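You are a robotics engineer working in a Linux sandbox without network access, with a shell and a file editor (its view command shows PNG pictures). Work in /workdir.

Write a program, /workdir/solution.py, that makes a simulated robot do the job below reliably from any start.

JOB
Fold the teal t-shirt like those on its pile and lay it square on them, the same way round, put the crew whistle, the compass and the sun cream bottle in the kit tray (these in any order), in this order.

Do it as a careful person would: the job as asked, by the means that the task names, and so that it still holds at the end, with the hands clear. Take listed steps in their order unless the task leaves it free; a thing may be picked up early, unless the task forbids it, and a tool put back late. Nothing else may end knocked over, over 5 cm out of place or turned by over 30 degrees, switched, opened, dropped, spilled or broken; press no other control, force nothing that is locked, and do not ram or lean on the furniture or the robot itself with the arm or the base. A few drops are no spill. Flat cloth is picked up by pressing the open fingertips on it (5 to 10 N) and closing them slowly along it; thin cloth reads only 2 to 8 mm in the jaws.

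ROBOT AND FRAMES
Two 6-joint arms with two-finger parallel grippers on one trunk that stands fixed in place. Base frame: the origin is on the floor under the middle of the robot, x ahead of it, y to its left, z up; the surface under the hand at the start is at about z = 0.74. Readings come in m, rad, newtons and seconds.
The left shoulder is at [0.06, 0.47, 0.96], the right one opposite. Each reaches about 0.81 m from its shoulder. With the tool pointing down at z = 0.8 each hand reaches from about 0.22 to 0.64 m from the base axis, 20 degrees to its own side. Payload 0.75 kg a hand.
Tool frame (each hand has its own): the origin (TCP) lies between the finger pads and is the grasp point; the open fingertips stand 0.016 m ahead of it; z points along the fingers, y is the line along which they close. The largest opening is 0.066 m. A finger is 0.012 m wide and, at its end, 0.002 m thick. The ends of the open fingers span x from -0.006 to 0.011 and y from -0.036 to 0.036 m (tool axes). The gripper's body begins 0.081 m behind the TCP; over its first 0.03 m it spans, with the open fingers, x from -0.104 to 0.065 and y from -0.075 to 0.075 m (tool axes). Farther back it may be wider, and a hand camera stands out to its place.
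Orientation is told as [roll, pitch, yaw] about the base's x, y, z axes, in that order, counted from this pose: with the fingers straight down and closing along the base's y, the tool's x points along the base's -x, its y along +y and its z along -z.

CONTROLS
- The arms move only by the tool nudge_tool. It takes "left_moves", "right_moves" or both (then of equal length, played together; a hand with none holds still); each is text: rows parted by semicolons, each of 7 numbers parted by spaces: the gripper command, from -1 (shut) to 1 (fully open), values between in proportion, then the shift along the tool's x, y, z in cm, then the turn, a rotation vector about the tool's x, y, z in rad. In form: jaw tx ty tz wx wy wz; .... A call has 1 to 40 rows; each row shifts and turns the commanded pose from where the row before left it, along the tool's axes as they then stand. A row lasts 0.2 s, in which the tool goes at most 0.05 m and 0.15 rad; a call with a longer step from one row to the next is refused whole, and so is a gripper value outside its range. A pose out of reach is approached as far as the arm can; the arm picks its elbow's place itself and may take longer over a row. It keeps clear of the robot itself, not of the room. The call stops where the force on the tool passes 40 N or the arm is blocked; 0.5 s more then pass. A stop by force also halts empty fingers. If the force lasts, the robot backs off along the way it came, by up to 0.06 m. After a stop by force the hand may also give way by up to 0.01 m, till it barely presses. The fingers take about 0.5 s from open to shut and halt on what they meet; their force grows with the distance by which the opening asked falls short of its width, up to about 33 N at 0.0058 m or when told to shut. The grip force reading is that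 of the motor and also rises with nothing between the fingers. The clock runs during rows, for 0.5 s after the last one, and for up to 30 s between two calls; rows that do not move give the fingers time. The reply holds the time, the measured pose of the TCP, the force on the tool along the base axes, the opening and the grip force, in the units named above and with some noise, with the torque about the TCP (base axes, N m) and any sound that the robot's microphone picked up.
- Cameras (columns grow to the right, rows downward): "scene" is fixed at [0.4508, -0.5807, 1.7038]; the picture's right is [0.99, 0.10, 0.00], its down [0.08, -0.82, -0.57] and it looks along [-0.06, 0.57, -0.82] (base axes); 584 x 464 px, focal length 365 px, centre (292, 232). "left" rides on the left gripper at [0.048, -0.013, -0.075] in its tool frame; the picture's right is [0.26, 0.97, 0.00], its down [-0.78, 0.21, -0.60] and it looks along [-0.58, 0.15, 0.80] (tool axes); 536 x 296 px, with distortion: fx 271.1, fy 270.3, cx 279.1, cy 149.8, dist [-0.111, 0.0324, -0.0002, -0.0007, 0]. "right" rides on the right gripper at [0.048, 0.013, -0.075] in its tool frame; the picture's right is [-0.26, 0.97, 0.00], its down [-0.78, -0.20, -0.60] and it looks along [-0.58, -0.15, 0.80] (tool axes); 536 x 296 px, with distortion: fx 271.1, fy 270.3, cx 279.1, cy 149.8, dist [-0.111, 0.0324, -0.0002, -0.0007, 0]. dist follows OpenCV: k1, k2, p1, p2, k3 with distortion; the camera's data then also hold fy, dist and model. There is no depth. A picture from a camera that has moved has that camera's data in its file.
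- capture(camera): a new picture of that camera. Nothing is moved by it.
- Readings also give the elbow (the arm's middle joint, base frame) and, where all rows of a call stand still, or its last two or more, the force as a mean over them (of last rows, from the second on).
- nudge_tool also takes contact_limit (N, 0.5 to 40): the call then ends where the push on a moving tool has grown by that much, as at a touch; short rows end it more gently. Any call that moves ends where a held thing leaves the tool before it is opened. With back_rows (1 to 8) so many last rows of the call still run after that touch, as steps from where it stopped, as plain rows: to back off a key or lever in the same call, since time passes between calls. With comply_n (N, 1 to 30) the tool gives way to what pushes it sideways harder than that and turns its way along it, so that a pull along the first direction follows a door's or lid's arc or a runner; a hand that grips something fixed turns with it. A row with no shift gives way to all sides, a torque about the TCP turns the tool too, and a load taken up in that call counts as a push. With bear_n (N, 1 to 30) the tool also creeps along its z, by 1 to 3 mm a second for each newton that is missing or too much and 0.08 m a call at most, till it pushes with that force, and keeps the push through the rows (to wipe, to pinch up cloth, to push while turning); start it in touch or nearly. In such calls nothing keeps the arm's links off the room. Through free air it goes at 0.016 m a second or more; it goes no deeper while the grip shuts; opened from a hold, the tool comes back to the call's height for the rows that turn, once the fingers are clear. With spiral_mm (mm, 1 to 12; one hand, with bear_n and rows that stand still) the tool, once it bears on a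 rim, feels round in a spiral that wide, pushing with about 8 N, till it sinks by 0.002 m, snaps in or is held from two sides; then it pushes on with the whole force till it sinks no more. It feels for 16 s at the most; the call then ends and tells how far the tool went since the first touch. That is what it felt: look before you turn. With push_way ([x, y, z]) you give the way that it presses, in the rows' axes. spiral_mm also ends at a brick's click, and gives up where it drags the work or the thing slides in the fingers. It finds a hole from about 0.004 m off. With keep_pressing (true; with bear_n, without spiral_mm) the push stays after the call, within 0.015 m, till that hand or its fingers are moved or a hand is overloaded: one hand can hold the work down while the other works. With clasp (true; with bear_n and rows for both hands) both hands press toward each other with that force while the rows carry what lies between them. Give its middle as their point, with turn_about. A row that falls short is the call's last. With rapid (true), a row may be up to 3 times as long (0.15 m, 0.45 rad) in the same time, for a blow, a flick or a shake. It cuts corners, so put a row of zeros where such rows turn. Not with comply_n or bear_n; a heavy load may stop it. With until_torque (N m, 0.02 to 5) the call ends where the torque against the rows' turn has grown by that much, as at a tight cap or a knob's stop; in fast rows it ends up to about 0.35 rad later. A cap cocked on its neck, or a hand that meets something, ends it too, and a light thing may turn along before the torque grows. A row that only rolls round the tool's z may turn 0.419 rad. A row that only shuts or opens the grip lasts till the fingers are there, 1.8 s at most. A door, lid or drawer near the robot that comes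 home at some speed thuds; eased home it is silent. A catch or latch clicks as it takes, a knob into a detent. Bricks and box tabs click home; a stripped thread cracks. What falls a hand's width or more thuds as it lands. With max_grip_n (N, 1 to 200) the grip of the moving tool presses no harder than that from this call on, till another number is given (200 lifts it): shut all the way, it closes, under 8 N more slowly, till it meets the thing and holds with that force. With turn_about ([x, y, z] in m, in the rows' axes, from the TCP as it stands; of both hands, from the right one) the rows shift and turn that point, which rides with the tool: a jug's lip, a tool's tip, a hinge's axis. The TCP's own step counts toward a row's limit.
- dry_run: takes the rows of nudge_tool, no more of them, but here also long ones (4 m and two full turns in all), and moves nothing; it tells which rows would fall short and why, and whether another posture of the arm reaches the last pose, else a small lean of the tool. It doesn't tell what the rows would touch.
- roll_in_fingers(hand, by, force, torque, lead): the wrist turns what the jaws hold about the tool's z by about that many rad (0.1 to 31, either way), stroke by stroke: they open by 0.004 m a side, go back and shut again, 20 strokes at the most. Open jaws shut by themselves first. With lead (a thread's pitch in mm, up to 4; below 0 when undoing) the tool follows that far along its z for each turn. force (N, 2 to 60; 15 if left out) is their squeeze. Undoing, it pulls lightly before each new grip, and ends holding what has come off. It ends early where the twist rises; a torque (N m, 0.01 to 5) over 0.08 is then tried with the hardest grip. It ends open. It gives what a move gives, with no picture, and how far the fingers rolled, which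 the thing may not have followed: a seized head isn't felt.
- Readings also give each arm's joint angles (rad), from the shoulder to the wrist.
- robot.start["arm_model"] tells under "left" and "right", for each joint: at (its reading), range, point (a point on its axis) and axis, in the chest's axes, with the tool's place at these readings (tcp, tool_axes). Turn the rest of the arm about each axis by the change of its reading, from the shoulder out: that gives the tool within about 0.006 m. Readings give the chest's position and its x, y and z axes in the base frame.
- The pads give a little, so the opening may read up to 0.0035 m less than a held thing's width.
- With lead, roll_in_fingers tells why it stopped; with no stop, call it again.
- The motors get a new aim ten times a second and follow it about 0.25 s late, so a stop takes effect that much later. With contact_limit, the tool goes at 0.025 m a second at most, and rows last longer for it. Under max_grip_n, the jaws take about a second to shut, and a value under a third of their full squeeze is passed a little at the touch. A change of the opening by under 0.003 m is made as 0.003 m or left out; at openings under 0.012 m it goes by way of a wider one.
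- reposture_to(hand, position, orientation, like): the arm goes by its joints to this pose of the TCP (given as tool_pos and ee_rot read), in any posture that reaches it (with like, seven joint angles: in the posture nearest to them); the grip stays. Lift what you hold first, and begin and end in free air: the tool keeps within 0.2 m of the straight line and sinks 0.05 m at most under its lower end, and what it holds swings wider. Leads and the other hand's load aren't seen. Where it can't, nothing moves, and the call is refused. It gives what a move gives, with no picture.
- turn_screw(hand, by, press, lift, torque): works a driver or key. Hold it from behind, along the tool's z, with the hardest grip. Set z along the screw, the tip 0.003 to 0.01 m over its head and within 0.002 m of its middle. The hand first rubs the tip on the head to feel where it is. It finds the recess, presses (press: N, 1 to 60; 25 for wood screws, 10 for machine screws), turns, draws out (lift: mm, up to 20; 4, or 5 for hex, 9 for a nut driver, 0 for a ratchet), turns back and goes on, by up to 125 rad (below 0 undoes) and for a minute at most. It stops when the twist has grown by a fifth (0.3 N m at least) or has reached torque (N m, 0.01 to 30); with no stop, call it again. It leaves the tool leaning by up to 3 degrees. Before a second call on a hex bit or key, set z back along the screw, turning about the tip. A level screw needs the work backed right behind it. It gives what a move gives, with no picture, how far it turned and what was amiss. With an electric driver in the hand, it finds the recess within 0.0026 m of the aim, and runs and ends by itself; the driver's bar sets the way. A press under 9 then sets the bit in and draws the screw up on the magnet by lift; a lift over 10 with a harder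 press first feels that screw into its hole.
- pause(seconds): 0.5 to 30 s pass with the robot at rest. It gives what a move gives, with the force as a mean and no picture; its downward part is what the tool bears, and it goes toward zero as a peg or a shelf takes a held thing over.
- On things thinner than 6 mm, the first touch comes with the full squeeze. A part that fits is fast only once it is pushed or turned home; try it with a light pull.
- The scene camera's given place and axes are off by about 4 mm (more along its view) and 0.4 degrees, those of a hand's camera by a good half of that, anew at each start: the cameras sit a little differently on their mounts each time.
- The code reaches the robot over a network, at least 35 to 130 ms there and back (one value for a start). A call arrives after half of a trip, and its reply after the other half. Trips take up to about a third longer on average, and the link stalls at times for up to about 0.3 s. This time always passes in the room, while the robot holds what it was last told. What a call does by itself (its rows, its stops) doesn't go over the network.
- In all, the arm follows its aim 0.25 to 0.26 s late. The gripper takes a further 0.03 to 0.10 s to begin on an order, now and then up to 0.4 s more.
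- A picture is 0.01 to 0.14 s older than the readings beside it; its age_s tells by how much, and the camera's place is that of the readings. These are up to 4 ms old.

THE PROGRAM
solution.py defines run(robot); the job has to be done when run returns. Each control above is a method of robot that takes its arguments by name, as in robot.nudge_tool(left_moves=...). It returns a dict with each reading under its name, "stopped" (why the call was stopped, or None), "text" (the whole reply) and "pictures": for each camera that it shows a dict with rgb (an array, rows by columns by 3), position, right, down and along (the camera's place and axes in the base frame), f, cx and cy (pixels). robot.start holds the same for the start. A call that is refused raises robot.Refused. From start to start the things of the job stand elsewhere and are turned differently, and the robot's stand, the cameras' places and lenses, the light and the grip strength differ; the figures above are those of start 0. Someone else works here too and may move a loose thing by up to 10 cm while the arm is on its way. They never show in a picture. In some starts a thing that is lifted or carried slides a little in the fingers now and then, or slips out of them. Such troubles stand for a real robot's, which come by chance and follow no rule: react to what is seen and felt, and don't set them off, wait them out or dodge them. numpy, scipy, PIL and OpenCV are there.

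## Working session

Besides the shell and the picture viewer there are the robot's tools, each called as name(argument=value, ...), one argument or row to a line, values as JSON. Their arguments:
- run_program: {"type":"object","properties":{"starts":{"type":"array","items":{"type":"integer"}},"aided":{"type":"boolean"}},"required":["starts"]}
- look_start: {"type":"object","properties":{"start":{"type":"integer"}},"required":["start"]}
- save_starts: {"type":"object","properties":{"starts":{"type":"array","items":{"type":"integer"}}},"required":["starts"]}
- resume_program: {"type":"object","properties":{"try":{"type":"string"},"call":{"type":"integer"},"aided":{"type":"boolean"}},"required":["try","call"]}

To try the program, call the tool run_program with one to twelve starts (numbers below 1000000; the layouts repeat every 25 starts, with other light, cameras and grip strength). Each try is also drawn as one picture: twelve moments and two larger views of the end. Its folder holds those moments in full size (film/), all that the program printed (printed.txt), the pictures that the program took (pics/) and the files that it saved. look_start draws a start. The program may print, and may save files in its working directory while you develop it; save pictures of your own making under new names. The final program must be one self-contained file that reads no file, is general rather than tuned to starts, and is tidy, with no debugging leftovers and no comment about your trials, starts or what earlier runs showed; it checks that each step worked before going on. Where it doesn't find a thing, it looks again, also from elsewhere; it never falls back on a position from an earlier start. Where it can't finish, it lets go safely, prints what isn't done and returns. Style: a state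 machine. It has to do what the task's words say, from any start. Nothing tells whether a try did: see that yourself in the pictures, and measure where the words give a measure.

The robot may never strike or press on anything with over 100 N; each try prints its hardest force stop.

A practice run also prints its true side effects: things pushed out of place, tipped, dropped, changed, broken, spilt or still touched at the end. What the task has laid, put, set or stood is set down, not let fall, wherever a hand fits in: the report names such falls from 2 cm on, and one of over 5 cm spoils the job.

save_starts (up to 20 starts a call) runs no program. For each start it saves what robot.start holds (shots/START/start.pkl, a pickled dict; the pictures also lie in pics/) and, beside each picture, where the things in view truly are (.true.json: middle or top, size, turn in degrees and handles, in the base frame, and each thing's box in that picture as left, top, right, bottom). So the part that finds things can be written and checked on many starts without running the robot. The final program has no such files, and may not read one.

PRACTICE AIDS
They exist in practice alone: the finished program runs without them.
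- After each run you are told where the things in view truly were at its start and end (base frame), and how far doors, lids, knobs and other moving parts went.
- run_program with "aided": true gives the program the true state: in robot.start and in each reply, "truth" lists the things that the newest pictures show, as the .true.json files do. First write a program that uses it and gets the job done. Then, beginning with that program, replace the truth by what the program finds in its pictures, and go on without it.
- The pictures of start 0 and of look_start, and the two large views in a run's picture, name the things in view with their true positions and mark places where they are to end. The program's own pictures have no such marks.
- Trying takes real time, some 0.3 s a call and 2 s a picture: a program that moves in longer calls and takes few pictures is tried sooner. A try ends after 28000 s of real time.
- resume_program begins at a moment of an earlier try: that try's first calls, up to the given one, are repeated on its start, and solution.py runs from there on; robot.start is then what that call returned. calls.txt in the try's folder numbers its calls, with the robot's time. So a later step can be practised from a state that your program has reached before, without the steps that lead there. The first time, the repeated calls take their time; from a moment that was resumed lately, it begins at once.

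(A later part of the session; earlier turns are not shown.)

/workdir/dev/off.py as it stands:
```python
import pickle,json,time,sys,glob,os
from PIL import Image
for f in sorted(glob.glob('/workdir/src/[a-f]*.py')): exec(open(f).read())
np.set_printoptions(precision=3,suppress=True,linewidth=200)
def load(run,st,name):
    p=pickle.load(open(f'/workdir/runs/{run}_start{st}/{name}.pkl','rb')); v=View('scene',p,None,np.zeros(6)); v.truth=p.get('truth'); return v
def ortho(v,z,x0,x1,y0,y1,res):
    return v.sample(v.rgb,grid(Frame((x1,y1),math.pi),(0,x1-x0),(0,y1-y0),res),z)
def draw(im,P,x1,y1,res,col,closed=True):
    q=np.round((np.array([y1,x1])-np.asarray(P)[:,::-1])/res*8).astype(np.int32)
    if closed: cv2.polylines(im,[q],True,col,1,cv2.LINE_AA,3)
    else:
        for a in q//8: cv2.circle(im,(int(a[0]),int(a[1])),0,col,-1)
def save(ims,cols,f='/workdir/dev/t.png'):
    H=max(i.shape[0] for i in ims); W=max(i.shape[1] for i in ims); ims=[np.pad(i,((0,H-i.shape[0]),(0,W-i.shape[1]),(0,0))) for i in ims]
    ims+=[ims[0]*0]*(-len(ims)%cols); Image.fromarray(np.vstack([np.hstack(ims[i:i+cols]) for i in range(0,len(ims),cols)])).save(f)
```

run_program(
  starts=[854,855,856,857,858,859,860,861,862,863,864,865],
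  aided=false,
)

```text
start 854: the program ran to its end; ended at 282 s after 176 calls; force stops 0; side effects: none; picture: runs/062_start854/film.png
truly, at the start (base frame, m): teal t-shirt middle [0.461, 0.05, 0.742], its own corners (two of the hem, then the upper outer ends) [[0.23, -0.117, 0.742], [0.23, 0.216, 0.742], [0.576, 0.302, 0.743], [0.576, -0.202, 0.743]], the middle of its top edge [0.664, 0.05, 0.742], 100% lying open; crew whistle middle [0.496, 0.569, 0.75], turned -150.0 degrees; kit tray top [0.394, 0.371, 0.744], turned -74.0 degrees; compass middle [0.238, 0.449, 0.749], turned 18.0 degrees; sun cream bottle middle [0.566, -0.258, 0.783], turned 113.0 degrees; kit tray middle [0.394, 0.371, 0.757], turned -74.0 degrees; folded teal t-shirt middle [0.353, -0.288, 0.771], turned -89.0 degrees; folded teal t-shirt middle [0.351, -0.285, 0.75], turned -91.0 degrees
truly, at the end (base frame, m): teal t-shirt middle [0.344, -0.295, 0.796], its own corners (two of the hem, then the upper outer ends) [[0.424, -0.266, 0.793], [0.416, -0.314, 0.794], [0.393, -0.277, 0.788], [0.37, -0.303, 0.796]], the middle of its top edge [0.453, -0.291, 0.79], 27% lying open; crew whistle middle [0.426, 0.335, 0.754], turned -170.0 degrees; kit tray top [0.395, 0.367, 0.744], turned -75.0 degrees; compass middle [0.405, 0.398, 0.753], turned -59.0 degrees; sun cream bottle middle [0.362, 0.355, 0.787], turned -164.0 degrees; kit tray middle [0.395, 0.367, 0.757], turned -75.0 degrees; folded teal t-shirt middle [0.353, -0.288, 0.771], turned -89.0 degrees; folded teal t-shirt middle [0.351, -0.285, 0.75], turned -91.0 degrees
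the sun cream bottle slid in the fingers
pass_on: a move was stopped: stopped in row 4 (right hand): the held thing left the tool; the commanded pose is now the measured one
The job is done.

start 855: the program ran to its end; ended at 288 s after 171 calls; force stops 0; side effects: none; picture: runs/062_start855/film.png
truly, at the start (base frame, m): teal t-shirt middle [0.461, 0.05, 0.742], its own corners (two of the hem, then the upper outer ends) [[0.229, -0.117, 0.742], [0.23, 0.216, 0.742], [0.576, 0.302, 0.743], [0.576, -0.203, 0.743]], the middle of its top edge [0.664, 0.05, 0.742], 100% lying open; crew whistle middle [0.578, 0.361, 0.75], turned -48.0 degrees; kit tray top [0.316, 0.346, 0.744], turned -89.0 degrees; compass middle [0.392, 0.502, 0.749], turned 116.0 degrees; sun cream bottle middle [0.645, -0.343, 0.783], turned -10.0 degrees; kit tray middle [0.316, 0.346, 0.757], turned -89.0 degrees; folded teal t-shirt middle [0.357, -0.295, 0.771], turned -99.0 degrees; folded teal t-shirt middle [0.355, -0.297, 0.75], turned -101.0 degrees
truly, at the end (base frame, m): teal t-shirt middle [0.347, -0.297, 0.794], its own corners (two of the hem, then the upper outer ends) [[0.432, -0.286, 0.792], [0.415, -0.335, 0.79], [0.385, -0.267, 0.791], [0.366, -0.345, 0.795]], the middle of its top edge [0.462, -0.313, 0.783], 27% lying open; crew whistle middle [0.341, 0.31, 0.754], turned 3.0 degrees; kit tray top [0.316, 0.346, 0.744], turned -89.0 degrees; compass middle [0.334, 0.374, 0.753], turned 26.0 degrees; sun cream bottle middle [0.278, 0.348, 0.787], turned -2.0 degrees; kit tray middle [0.316, 0.346, 0.757], turned -89.0 degrees; folded teal t-shirt middle [0.357, -0.295, 0.771], turned -99.0 degrees; folded teal t-shirt middle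 [0.355, -0.297, 0.75], turned -101.0 degrees
The job is done.

start 856: the program ran to its end; ended at 306 s after 173 calls; force stops 0; side effects: none; picture: runs/062_start856/film.png
truly, at the start (base frame, m): teal t-shirt middle [0.461, 0.05, 0.742], its own corners (two of the hem, then the upper outer ends) [[0.23, -0.117, 0.742], [0.23, 0.216, 0.742], [0.576, 0.302, 0.743], [0.576, -0.202, 0.743]], the middle of its top edge [0.664, 0.05, 0.742], 100% lying open; crew whistle middle [0.444, 0.542, 0.75], turned -91.0 degrees; kit tray top [0.394, 0.361, 0.744], turned -84.0 degrees; compass middle [0.28, 0.527, 0.749], turned -58.0 degrees; sun cream bottle middle [0.637, -0.304, 0.783], turned -4.0 degrees; kit tray middle [0.394, 0.361, 0.757], turned -84.0 degrees; folded teal t-shirt middle [0.357, -0.309, 0.771], turned -97.0 degrees; folded teal t-shirt middle [0.355, -0.311, 0.75], turned -99.0 degrees
truly, at the end (base frame, m): teal t-shirt middle [0.344, -0.315, 0.796], its own corners (two of the hem, then the upper outer ends) [[0.424, -0.293, 0.791], [0.425, -0.338, 0.791], [0.387, -0.311, 0.787], [0.339, -0.319, 0.796]], the middle of its top edge [0.451, -0.341, 0.783], 25% lying open; crew whistle middle [0.413, 0.327, 0.754], turned -180.0 degrees; kit tray top [0.394, 0.361, 0.744], turned -84.0 degrees; compass middle [0.41, 0.389, 0.753], turned -143.0 degrees; sun cream bottle middle [0.354, 0.354, 0.787], turned 5.0 degrees; kit tray middle [0.394, 0.361, 0.757], turned -84.0 degrees; folded teal t-shirt middle [0.357, -0.309, 0.771], turned -97.0 degrees; folded teal t-shirt middle [0.355, -0.311, 0.75], turned -99.0 degrees
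The job is done.

start 857: the program ran to its end; ended at 302 s after 180 calls; force stops 0; side effects: none; picture: runs/062_start857/film.png
truly, at the start (base frame, m): teal t-shirt middle [0.461, 0.05, 0.742], its own corners (two of the hem, then the upper outer ends) [[0.23, -0.117, 0.742], [0.23, 0.216, 0.742], [0.576, 0.302, 0.743], [0.576, -0.202, 0.743]], the middle of its top edge [0.664, 0.05, 0.742], 100% lying open; crew whistle middle [0.576, 0.355, 0.75], turned -175.0 degrees; kit tray top [0.316, 0.361, 0.744], turned -91.0 degrees; compass middle [0.41, 0.532, 0.749], turned 24.0 degrees; sun cream bottle middle [0.609, -0.261, 0.783], turned -82.0 degrees; kit tray middle [0.316, 0.361, 0.757], turned -91.0 degrees; folded teal t-shirt middle [0.353, -0.32, 0.771], turned -83.0 degrees; folded teal t-shirt middle [0.353, -0.313, 0.75], turned -86.0 degrees
truly, at the end (base frame, m): teal t-shirt middle [0.341, -0.322, 0.795], its own corners (two of the hem, then the upper outer ends) [[0.414, -0.283, 0.791], [0.415, -0.336, 0.792], [0.374, -0.274, 0.792], [0.379, -0.361, 0.798]], the middle of its top edge [0.452, -0.298, 0.783], 27% lying open; crew whistle middle [0.335, 0.327, 0.754], turned 179.0 degrees; kit tray top [0.316, 0.361, 0.744], turned -91.0 degrees; compass middle [0.33, 0.391, 0.753], turned -64.0 degrees; sun cream bottle middle [0.268, 0.362, 0.787], turned 2.0 degrees; kit tray middle [0.316, 0.361, 0.757], turned -91.0 degrees; folded teal t-shirt middle [0.353, -0.32, 0.771], turned -83.0 degrees; folded teal t-shirt middle [0.353, -0.313, 0.75], turned -86.0 degrees
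pick_up: the fingers missed the whistle
The job is done.

start 858: the program ran to its end; ended at 307 s after 179 calls; force stops 0; side effects: none; picture: runs/062_start858/film.png
truly, at the start (base frame, m): teal t-shirt middle [0.461, 0.05, 0.742], its own corners (two of the hem, then the upper outer ends) [[0.229, -0.117, 0.742], [0.23, 0.216, 0.742], [0.576, 0.302, 0.743], [0.576, -0.203, 0.743]], the middle of its top edge [0.664, 0.05, 0.742], 100% lying open; crew whistle middle [0.322, 0.481, 0.75], turned -80.0 degrees; kit tray top [0.389, 0.345, 0.744], turned -89.0 degrees; compass middle [0.257, 0.536, 0.749], turned 58.0 degrees; sun cream bottle middle [0.593, -0.311, 0.783], turned 176.0 degrees; kit tray middle [0.389, 0.345, 0.757], turned -89.0 degrees; folded teal t-shirt middle [0.401, -0.34, 0.771], turned -100.0 degrees; folded teal t-shirt middle [0.399, -0.341, 0.75], turned -103.0 degrees
truly, at the end (base frame, m): teal t-shirt middle [0.385, -0.345, 0.796], its own corners (two of the hem, then the upper outer ends) [[0.459, -0.338, 0.79], [0.442, -0.382, 0.793], [0.439, -0.323, 0.79], [0.411, -0.387, 0.798]], the middle of its top edge [0.498, -0.352, 0.783], 27% lying open; crew whistle middle [0.412, 0.32, 0.754], turned 5.0 degrees; kit tray top [0.387, 0.351, 0.744], turned -88.0 degrees; compass middle [0.402, 0.378, 0.753], turned -32.0 degrees; sun cream bottle middle [0.346, 0.348, 0.787], turned -176.0 degrees; folded teal t-shirt middle [0.401, -0.34, 0.771], turned -100.0 degrees; kit tray middle [0.387, 0.351, 0.757], turned -88.0 degrees; folded teal t-shirt middle [0.399, -0.341, 0.75], turned -103.0 degrees
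stack: the shirt's lower half did not come along
The job is done.

start 859: the program ran to its end; ended at 287 s after 174 calls; force stops 0; side effects: none; picture: runs/062_start859/film.png
truly, at the start (base frame, m): teal t-shirt middle [0.461, 0.05, 0.742], its own corners (two of the hem, then the upper outer ends) [[0.229, -0.117, 0.742], [0.23, 0.216, 0.742], [0.576, 0.302, 0.743], [0.576, -0.203, 0.743]], the middle of its top edge [0.664, 0.05, 0.742], 100% lying open; crew whistle middle [0.267, 0.516, 0.75], turned -11.0 degrees; kit tray top [0.363, 0.368, 0.744], turned -123.0 degrees; compass middle [0.333, 0.638, 0.749], turned 39.0 degrees; sun cream bottle middle [0.577, -0.355, 0.783], turned 83.0 degrees; kit tray middle [0.363, 0.368, 0.757], turned -123.0 degrees; folded teal t-shirt middle [0.352, -0.295, 0.771], turned -100.0 degrees; folded teal t-shirt middle [0.35, -0.296, 0.75], turned -103.0 degrees
truly, at the end (base frame, m): teal t-shirt middle [0.343, -0.297, 0.795], its own corners (two of the hem, then the upper outer ends) [[0.438, -0.287, 0.795], [0.423, -0.333, 0.795], [0.388, -0.28, 0.792], [0.347, -0.322, 0.793]], the middle of its top edge [0.444, -0.322, 0.785], 26% lying open; crew whistle middle [0.357, 0.322, 0.754], turned -35.0 degrees; kit tray top [0.363, 0.368, 0.744], turned -123.0 degrees; compass middle [0.402, 0.378, 0.753], turned 98.0 degrees; sun cream bottle middle [0.323, 0.374, 0.765], turned 156.0 degrees; kit tray middle [0.363, 0.368, 0.757], turned -123.0 degrees; folded teal t-shirt middle [0.352, -0.295, 0.771], turned -100.0 degrees; folded teal t-shirt middle [0.35, -0.296, 0.75], turned -103.0 degrees
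put_in_tray: the sun cream bottle slipped from the fingers
The job is done.

start 860: the program ran to its end; ended at 284 s after 174 calls; force stops 0; side effects: none; picture: runs/062_start860/film.png
truly, at the start (base frame, m): teal t-shirt middle [0.411, 0.05, 0.742], its own corners (two of the hem, then the upper outer ends) [[0.18, -0.117, 0.742], [0.18, 0.216, 0.742], [0.526, 0.302, 0.743], [0.526, -0.202, 0.743]], the middle of its top edge [0.614, 0.05, 0.742], 100% lying open; crew whistle middle [0.306, 0.505, 0.75], turned -61.0 degrees; kit tray top [0.274, 0.337, 0.744], turned -87.0 degrees; compass middle [0.448, 0.362, 0.749], turned -50.0 degrees; sun cream bottle middle [0.591, -0.23, 0.783], turned 27.0 degrees; folded teal t-shirt middle [0.314, -0.321, 0.771], turned -74.0 degrees; kit tray middle [0.274, 0.337, 0.757], turned -87.0 degrees; folded teal t-shirt middle [0.312, -0.313, 0.75], turned -76.0 degrees
truly, at the end (base frame, m): teal t-shirt middle [0.309, -0.335, 0.795], its own corners (two of the hem, then the upper outer ends) [[0.381, -0.296, 0.794], [0.393, -0.355, 0.792], [0.341, -0.293, 0.793], [0.325, -0.331, 0.79]], the middle of its top edge [0.416, -0.298, 0.783], 27% lying open; crew whistle middle [0.294, 0.302, 0.754], turned 3.0 degrees; kit tray top [0.274, 0.337, 0.744], turned -87.0 degrees; compass middle [0.287, 0.366, 0.753], turned -136.0 degrees; sun cream bottle middle [0.228, 0.338, 0.787], turned 0.0 degrees; folded teal t-shirt middle [0.314, -0.321, 0.771], turned -74.0 degrees; kit tray middle [0.274, 0.337, 0.757], turned -87.0 degrees; folded teal t-shirt middle [0.312, -0.313, 0.75], turned -76.0 degrees
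The job is done.

start 861: the program ran to its end; ended at 286 s after 165 calls; force stops 0; side effects: none; picture: runs/062_start861/film.png
truly, at the start (base frame, m): teal t-shirt middle [0.461, 0.05, 0.742], its own corners (two of the hem, then the upper outer ends) [[0.229, -0.117, 0.742], [0.23, 0.216, 0.742], [0.576, 0.302, 0.743], [0.576, -0.203, 0.743]], the middle of its top edge [0.664, 0.05, 0.742], 100% lying open; crew whistle middle [0.504, 0.405, 0.75], turned -114.0 degrees; kit tray top [0.307, 0.371, 0.744], turned -94.0 degrees; compass middle [0.401, 0.532, 0.749], turned -59.0 degrees; sun cream bottle middle [0.62, -0.298, 0.783], turned 171.0 degrees; kit tray middle [0.307, 0.371, 0.757], turned -94.0 degrees; folded teal t-shirt middle [0.387, -0.32, 0.771], turned -92.0 degrees; folded teal t-shirt middle [0.385, -0.319, 0.75], turned -95.0 degrees
truly, at the end (base frame, m): teal t-shirt middle [0.374, -0.33, 0.795], its own corners (two of the hem, then the upper outer ends) [[0.457, -0.311, 0.791], [0.461, -0.361, 0.792], [0.423, -0.289, 0.791], [0.406, -0.374, 0.797]], the middle of its top edge [0.483, -0.332, 0.783], 26% lying open; crew whistle middle [0.325, 0.338, 0.754], turned 169.0 degrees; kit tray top [0.307, 0.371, 0.744], turned -94.0 degrees; compass middle [0.327, 0.404, 0.753], turned 26.0 degrees; sun cream bottle middle [0.27, 0.378, 0.787], turned 175.0 degrees; kit tray middle [0.307, 0.371, 0.757], turned -94.0 degrees; folded teal t-shirt middle [0.387, -0.32, 0.771], turned -92.0 degrees; folded teal t-shirt middle [0.385, -0.319, 0.75], turned -95.0 degrees
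the sun cream bottle slid in the fingers
The job is done.

start 862: the program ran to its end; ended at 289 s after 169 calls; force stops 0; side effects: none; picture: runs/062_start862/film.png
truly, at the start (base frame, m): teal t-shirt middle [0.461, 0.05, 0.742], its own corners (two of the hem, then the upper outer ends) [[0.229, -0.117, 0.742], [0.23, 0.216, 0.742], [0.576, 0.302, 0.743], [0.576, -0.203, 0.743]], the middle of its top edge [0.664, 0.05, 0.742], 100% lying open; crew whistle middle [0.47, 0.489, 0.75], turned 68.0 degrees; kit tray top [0.333, 0.372, 0.744], turned -15.0 degrees; compass middle [0.325, 0.584, 0.749], turned -53.0 degrees; sun cream bottle middle [0.564, -0.266, 0.783], turned -154.0 degrees; kit tray middle [0.333, 0.372, 0.757], turned -15.0 degrees; folded teal t-shirt middle [0.345, -0.293, 0.771], turned -90.0 degrees; folded teal t-shirt middle [0.344, -0.291, 0.75], turned -93.0 degrees
truly, at the end (base frame, m): teal t-shirt middle [0.332, -0.302, 0.794], its own corners (two of the hem, then the upper outer ends) [[0.405, -0.279, 0.79], [0.401, -0.312, 0.79], [0.367, -0.25, 0.795], [0.368, -0.357, 0.798]], the middle of its top edge [0.449, -0.306, 0.783], 27% lying open; crew whistle middle [0.347, 0.328, 0.754], turned -17.0 degrees; kit tray top [0.333, 0.372, 0.744], turned -15.0 degrees; compass middle [0.355, 0.399, 0.753], turned 22.0 degrees; sun cream bottle middle [0.299, 0.384, 0.787], turned 167.0 degrees; kit tray middle [0.333, 0.372, 0.757], turned -15.0 degrees; folded teal t-shirt middle [0.345, -0.293, 0.771], turned -90.0 degrees; folded teal t-shirt middle [0.344, -0.291, 0.75], turned -93.0 degrees
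The job is done.

start 863: the program ran to its end; ended at 275 s after 171 calls; force stops 0; side effects: none; picture: runs/062_start863/film.png
truly, at the start (base frame, m): teal t-shirt middle [0.461, 0.05, 0.742], its own corners (two of the hem, then the upper outer ends) [[0.229, -0.117, 0.742], [0.23, 0.216, 0.742], [0.576, 0.302, 0.743], [0.576, -0.203, 0.743]], the middle of its top edge [0.664, 0.05, 0.742], 100% lying open; crew whistle middle [0.335, 0.594, 0.75], turned 42.0 degrees; kit tray top [0.311, 0.379, 0.744], turned -75.0 degrees; compass middle [0.535, 0.375, 0.749], turned -84.0 degrees; sun cream bottle middle [0.542, -0.271, 0.783], turned 34.0 degrees; kit tray middle [0.311, 0.379, 0.757], turned -75.0 degrees; folded teal t-shirt middle [0.364, -0.298, 0.771], turned -81.0 degrees; folded teal t-shirt middle [0.364, -0.29, 0.75], turned -84.0 degrees
truly, at the end (base frame, m): teal t-shirt middle [0.353, -0.305, 0.794], its own corners (two of the hem, then the upper outer ends) [[0.421, -0.269, 0.791], [0.42, -0.314, 0.79], [0.391, -0.289, 0.786], [0.386, -0.329, 0.794]], the middle of its top edge [0.467, -0.278, 0.783], 29% lying open; crew whistle middle [0.34, 0.351, 0.754], turned 18.0 degrees; kit tray top [0.311, 0.379, 0.744], turned -75.0 degrees; compass middle [0.324, 0.419, 0.753], turned -158.0 degrees; sun cream bottle middle [0.271, 0.368, 0.787], turned 16.0 degrees; kit tray middle [0.311, 0.379, 0.757], turned -75.0 degrees; folded teal t-shirt middle [0.364, -0.298, 0.771], turned -81.0 degrees; folded teal t-shirt middle [0.364, -0.29, 0.75], turned -84.0 degrees
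The job is done.

start 864: the program ran to its end; ended at 298 s after 170 calls; force stops 0; side effects: none; picture: runs/062_start864/film.png
truly, at the start (base frame, m): teal t-shirt middle [0.461, 0.05, 0.742], its own corners (two of the hem, then the upper outer ends) [[0.229, -0.117, 0.742], [0.23, 0.216, 0.742], [0.576, 0.302, 0.743], [0.576, -0.203, 0.743]], the middle of its top edge [0.664, 0.05, 0.742], 100% lying open; crew whistle middle [0.401, 0.584, 0.75], turned 111.0 degrees; kit tray top [0.399, 0.366, 0.744], turned -89.0 degrees; compass middle [0.242, 0.535, 0.749], turned 64.0 degrees; sun cream bottle middle [0.536, -0.416, 0.783], turned -91.0 degrees; kit tray middle [0.399, 0.366, 0.757], turned -89.0 degrees; folded teal t-shirt middle [0.363, -0.288, 0.771], turned -93.0 degrees; folded teal t-shirt middle [0.361, -0.288, 0.75], turned -96.0 degrees
truly, at the end (base frame, m): teal t-shirt middle [0.35, -0.291, 0.795], its own corners (two of the hem, then the upper outer ends) [[0.425, -0.264, 0.791], [0.418, -0.319, 0.79], [0.39, -0.264, 0.79], [0.382, -0.301, 0.792]], the middle of its top edge [0.468, -0.292, 0.783], 28% lying open; crew whistle middle [0.418, 0.325, 0.754], turned 179.0 degrees; kit tray top [0.4, 0.36, 0.744], turned -89.0 degrees; compass middle [0.422, 0.39, 0.753], turned 130.0 degrees; sun cream bottle middle [0.356, 0.349, 0.787], turned -91.0 degrees; kit tray middle [0.4, 0.36, 0.757], turned -89.0 degrees; folded teal t-shirt middle [0.363, -0.289, 0.771], turned -93.0 degrees; folded teal t-shirt middle [0.361, -0.288, 0.75], turned -96.0 degrees
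The job is done.

start 865: the program ran to its end; ended at 289 s after 173 calls; force stops 0; side effects: none; picture: runs/062_start865/film.png
truly, at the start (base frame, m): teal t-shirt middle [0.461, 0.05, 0.742], its own corners (two of the hem, then the upper outer ends) [[0.23, -0.117, 0.742], [0.23, 0.216, 0.742], [0.576, 0.302, 0.743], [0.576, -0.202, 0.743]], the middle of its top edge [0.664, 0.05, 0.742], 100% lying open; crew whistle middle [0.426, 0.519, 0.75], turned 171.0 degrees; kit tray top [0.352, 0.353, 0.744], turned -72.0 degrees; compass middle [0.309, 0.632, 0.749], turned -23.0 degrees; sun cream bottle middle [0.546, -0.274, 0.783], turned -41.0 degrees; kit tray middle [0.352, 0.353, 0.757], turned -72.0 degrees; folded teal t-shirt middle [0.349, -0.297, 0.771], turned -85.0 degrees; folded teal t-shirt middle [0.349, -0.291, 0.75], turned -87.0 degrees
truly, at the end (base frame, m): teal t-shirt middle [0.342, -0.308, 0.795], its own corners (two of the hem, then the upper outer ends) [[0.426, -0.264, 0.792], [0.427, -0.311, 0.792], [0.342, -0.326, 0.79], [0.376, -0.341, 0.794]], the middle of its top edge [0.458, -0.291, 0.783], 27% lying open; crew whistle middle [0.385, 0.329, 0.754], turned -163.0 degrees; kit tray top [0.352, 0.353, 0.744], turned -72.0 degrees; compass middle [0.361, 0.389, 0.753], turned -93.0 degrees; sun cream bottle middle [0.317, 0.34, 0.787], turned 21.0 degrees; kit tray middle [0.352, 0.353, 0.757], turned -72.0 degrees; folded teal t-shirt middle [0.349, -0.298, 0.771], turned -85.0 degrees; folded teal t-shirt middle [0.349, -0.291, 0.75], turned -87.0 degrees
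The job is done.
```

```bash
cd /workdir && python3 dev/stacks.py 062; cp dev/t.png dev/t2.png; python3 - <<'E'
import cv2,glob,numpy as np
a=sorted(glob.glob('runs/062_start859/pics/*.png'))[-6:]
b=sorted(glob.glob('runs/062_start854/pics/*.png'))[-12:-3]
ims=[]
for f in a+b:
    im=cv2.imread(f); im=cv2.resize(im,(536,296)); cv2.putText(im,f.split('/')[1][-3:]+' '+f.split('/')[-1],(5,20),0,0.6,(0,0,255),2); ims.append(im)
cv2.imwrite('dev/t.png',np.vstack([np.hstack(ims[i:i+3]) for i in range(0,15,3)]))
E
tail -32 runs/062_start859/calls.txt
```

```text
143 243.0 s nudge_tool
144 243.0 s capture
145 246.7 s nudge_tool
146 246.7 s capture
147 250.8 s nudge_tool
148 254.4 s nudge_tool
149 254.4 s capture
150 255.7 s nudge_tool
151 256.8 s nudge_tool
152 257.8 s nudge_tool
153 257.8 s capture
154 257.9 s dry_run
155 261.1 s nudge_tool
156 261.1 s capture
157 264.0 s nudge_tool
158 264.1 s capture
159 264.9 s nudge_tool
160 267.1 s nudge_tool
161 267.8 s nudge_tool
162 269.9 s nudge_tool
163 270.6 s nudge_tool
164 271.6 s nudge_tool
165 272.9 s nudge_tool
166 274.1 s nudge_tool
167 274.9 s nudge_tool
168 279.2 s nudge_tool
169 279.3 s capture
170 280.3 s nudge_tool
171 281.1 s nudge_tool
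172 282.1 s nudge_tool
173 282.8 s nudge_tool
174 286.7 s nudge_tool
```

View /workdir/dev/t2.png

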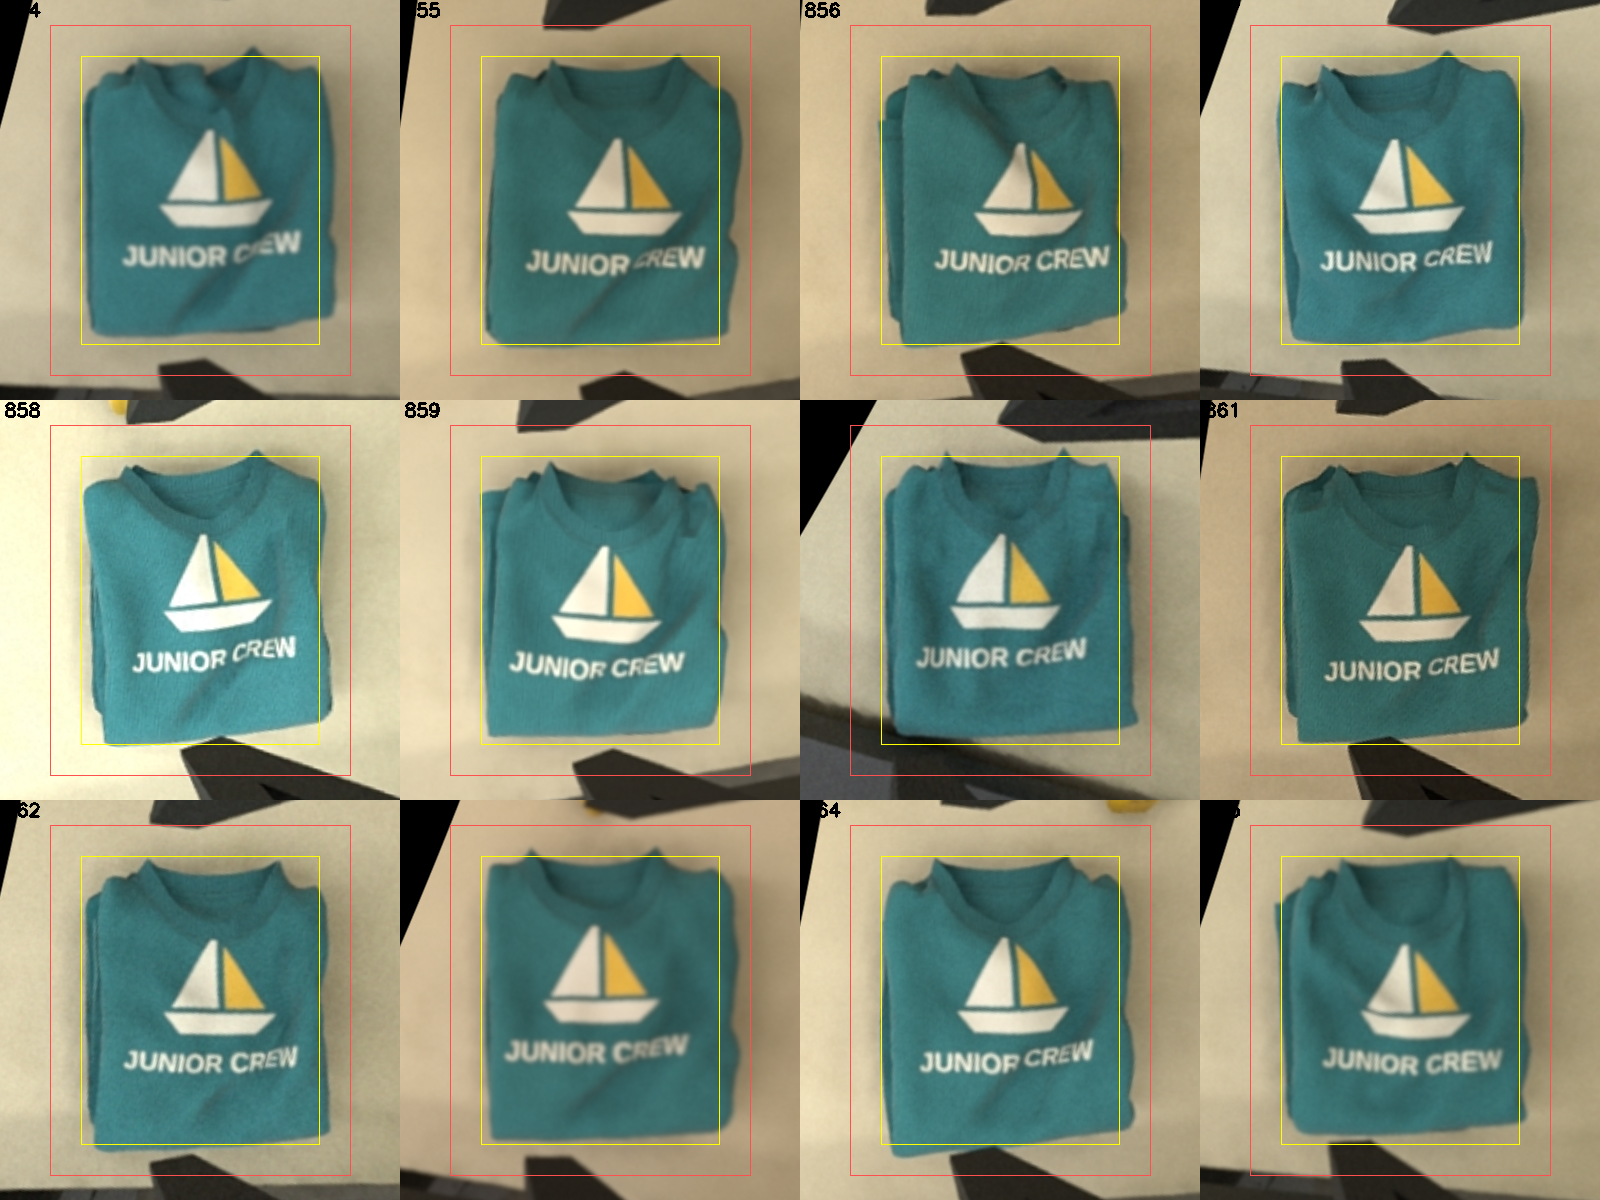

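View /workdir/dev/t.png

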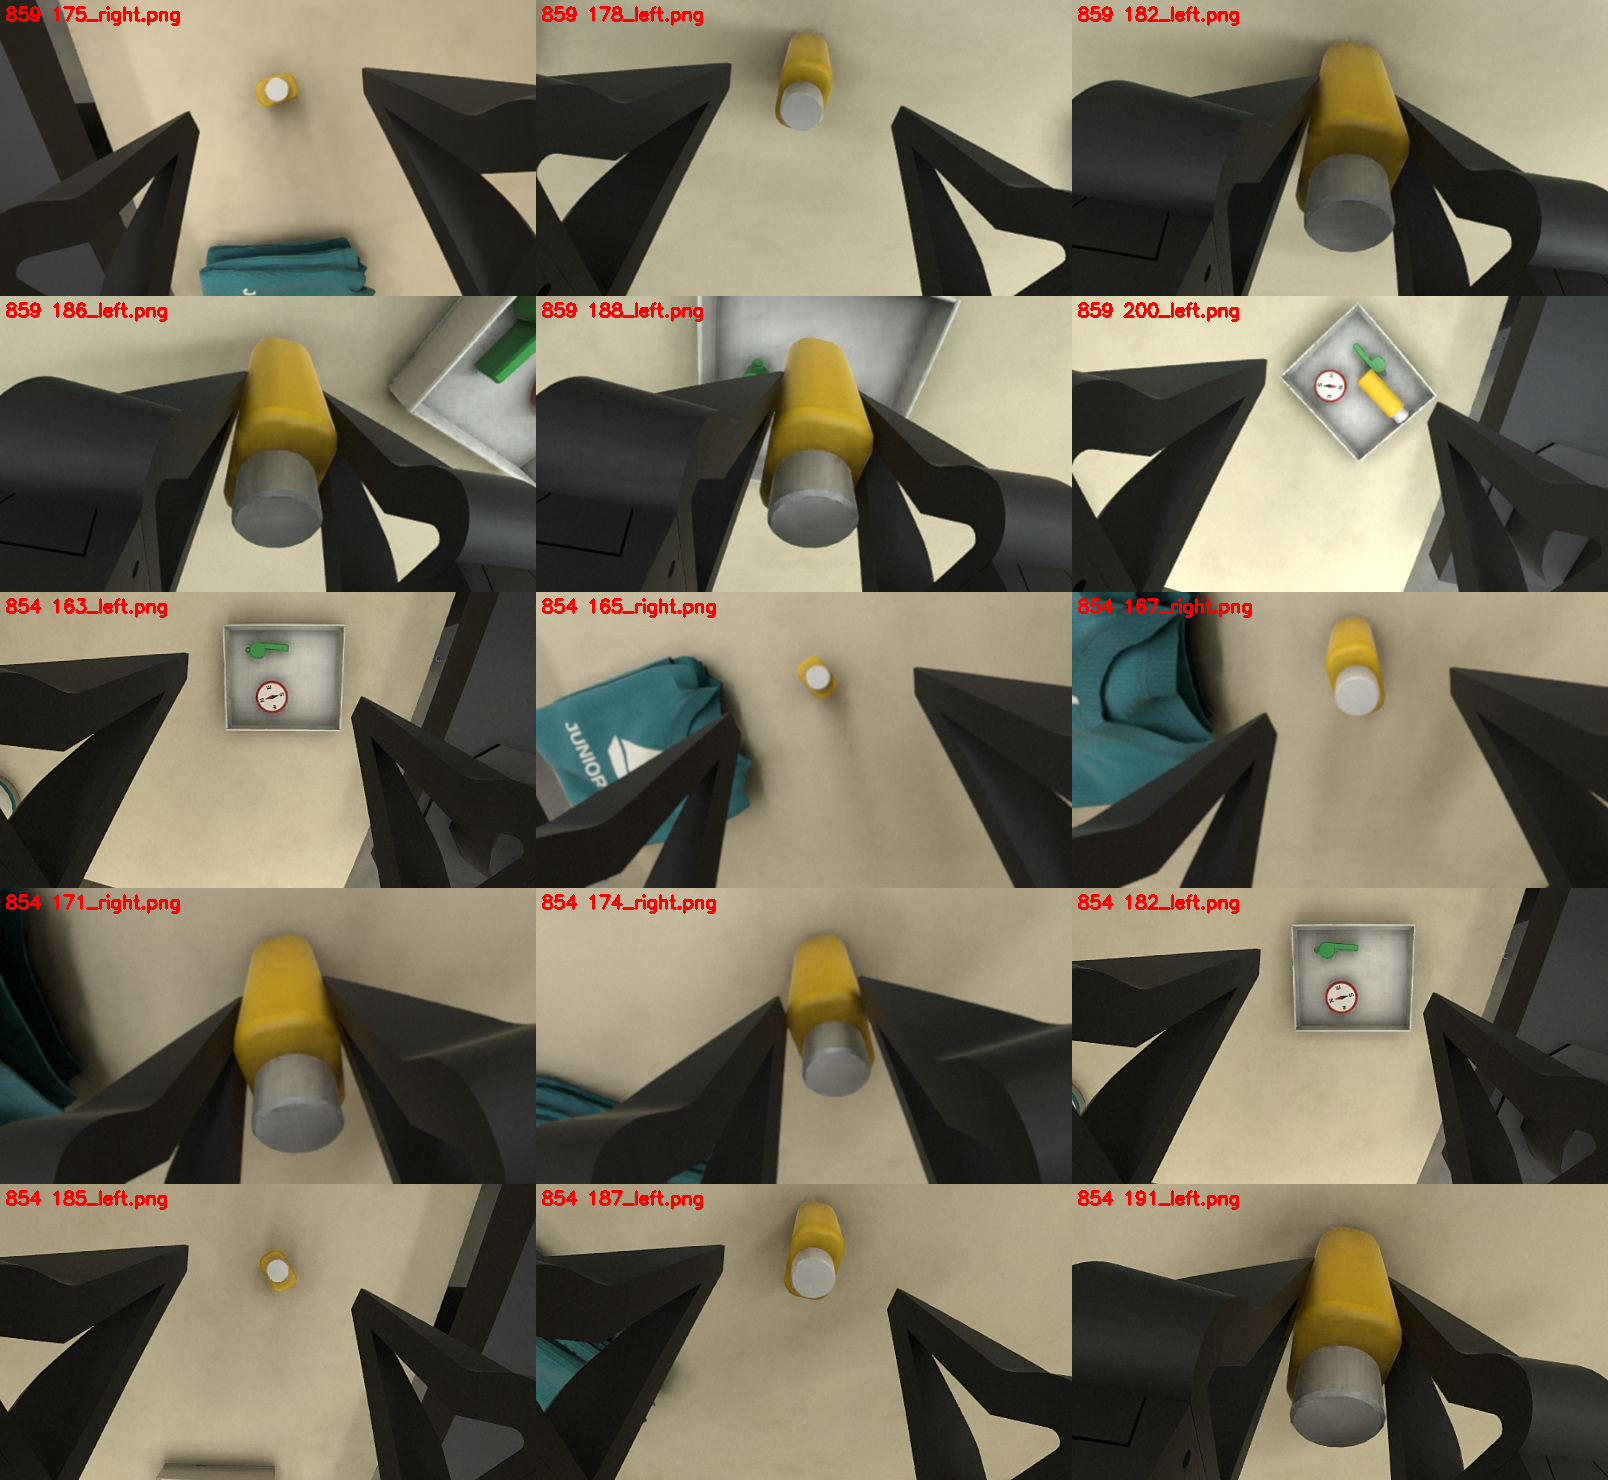

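```bash
cd /workdir && cmp solution.py dev/final_062.py && echo same && wc -l solution.py && grep -n -i -E "truth|open\(|pickle|imwrite|\.save|start [0-9]|run 0|debug" solution.py | head
```

```text
same
1601 solution.py
```

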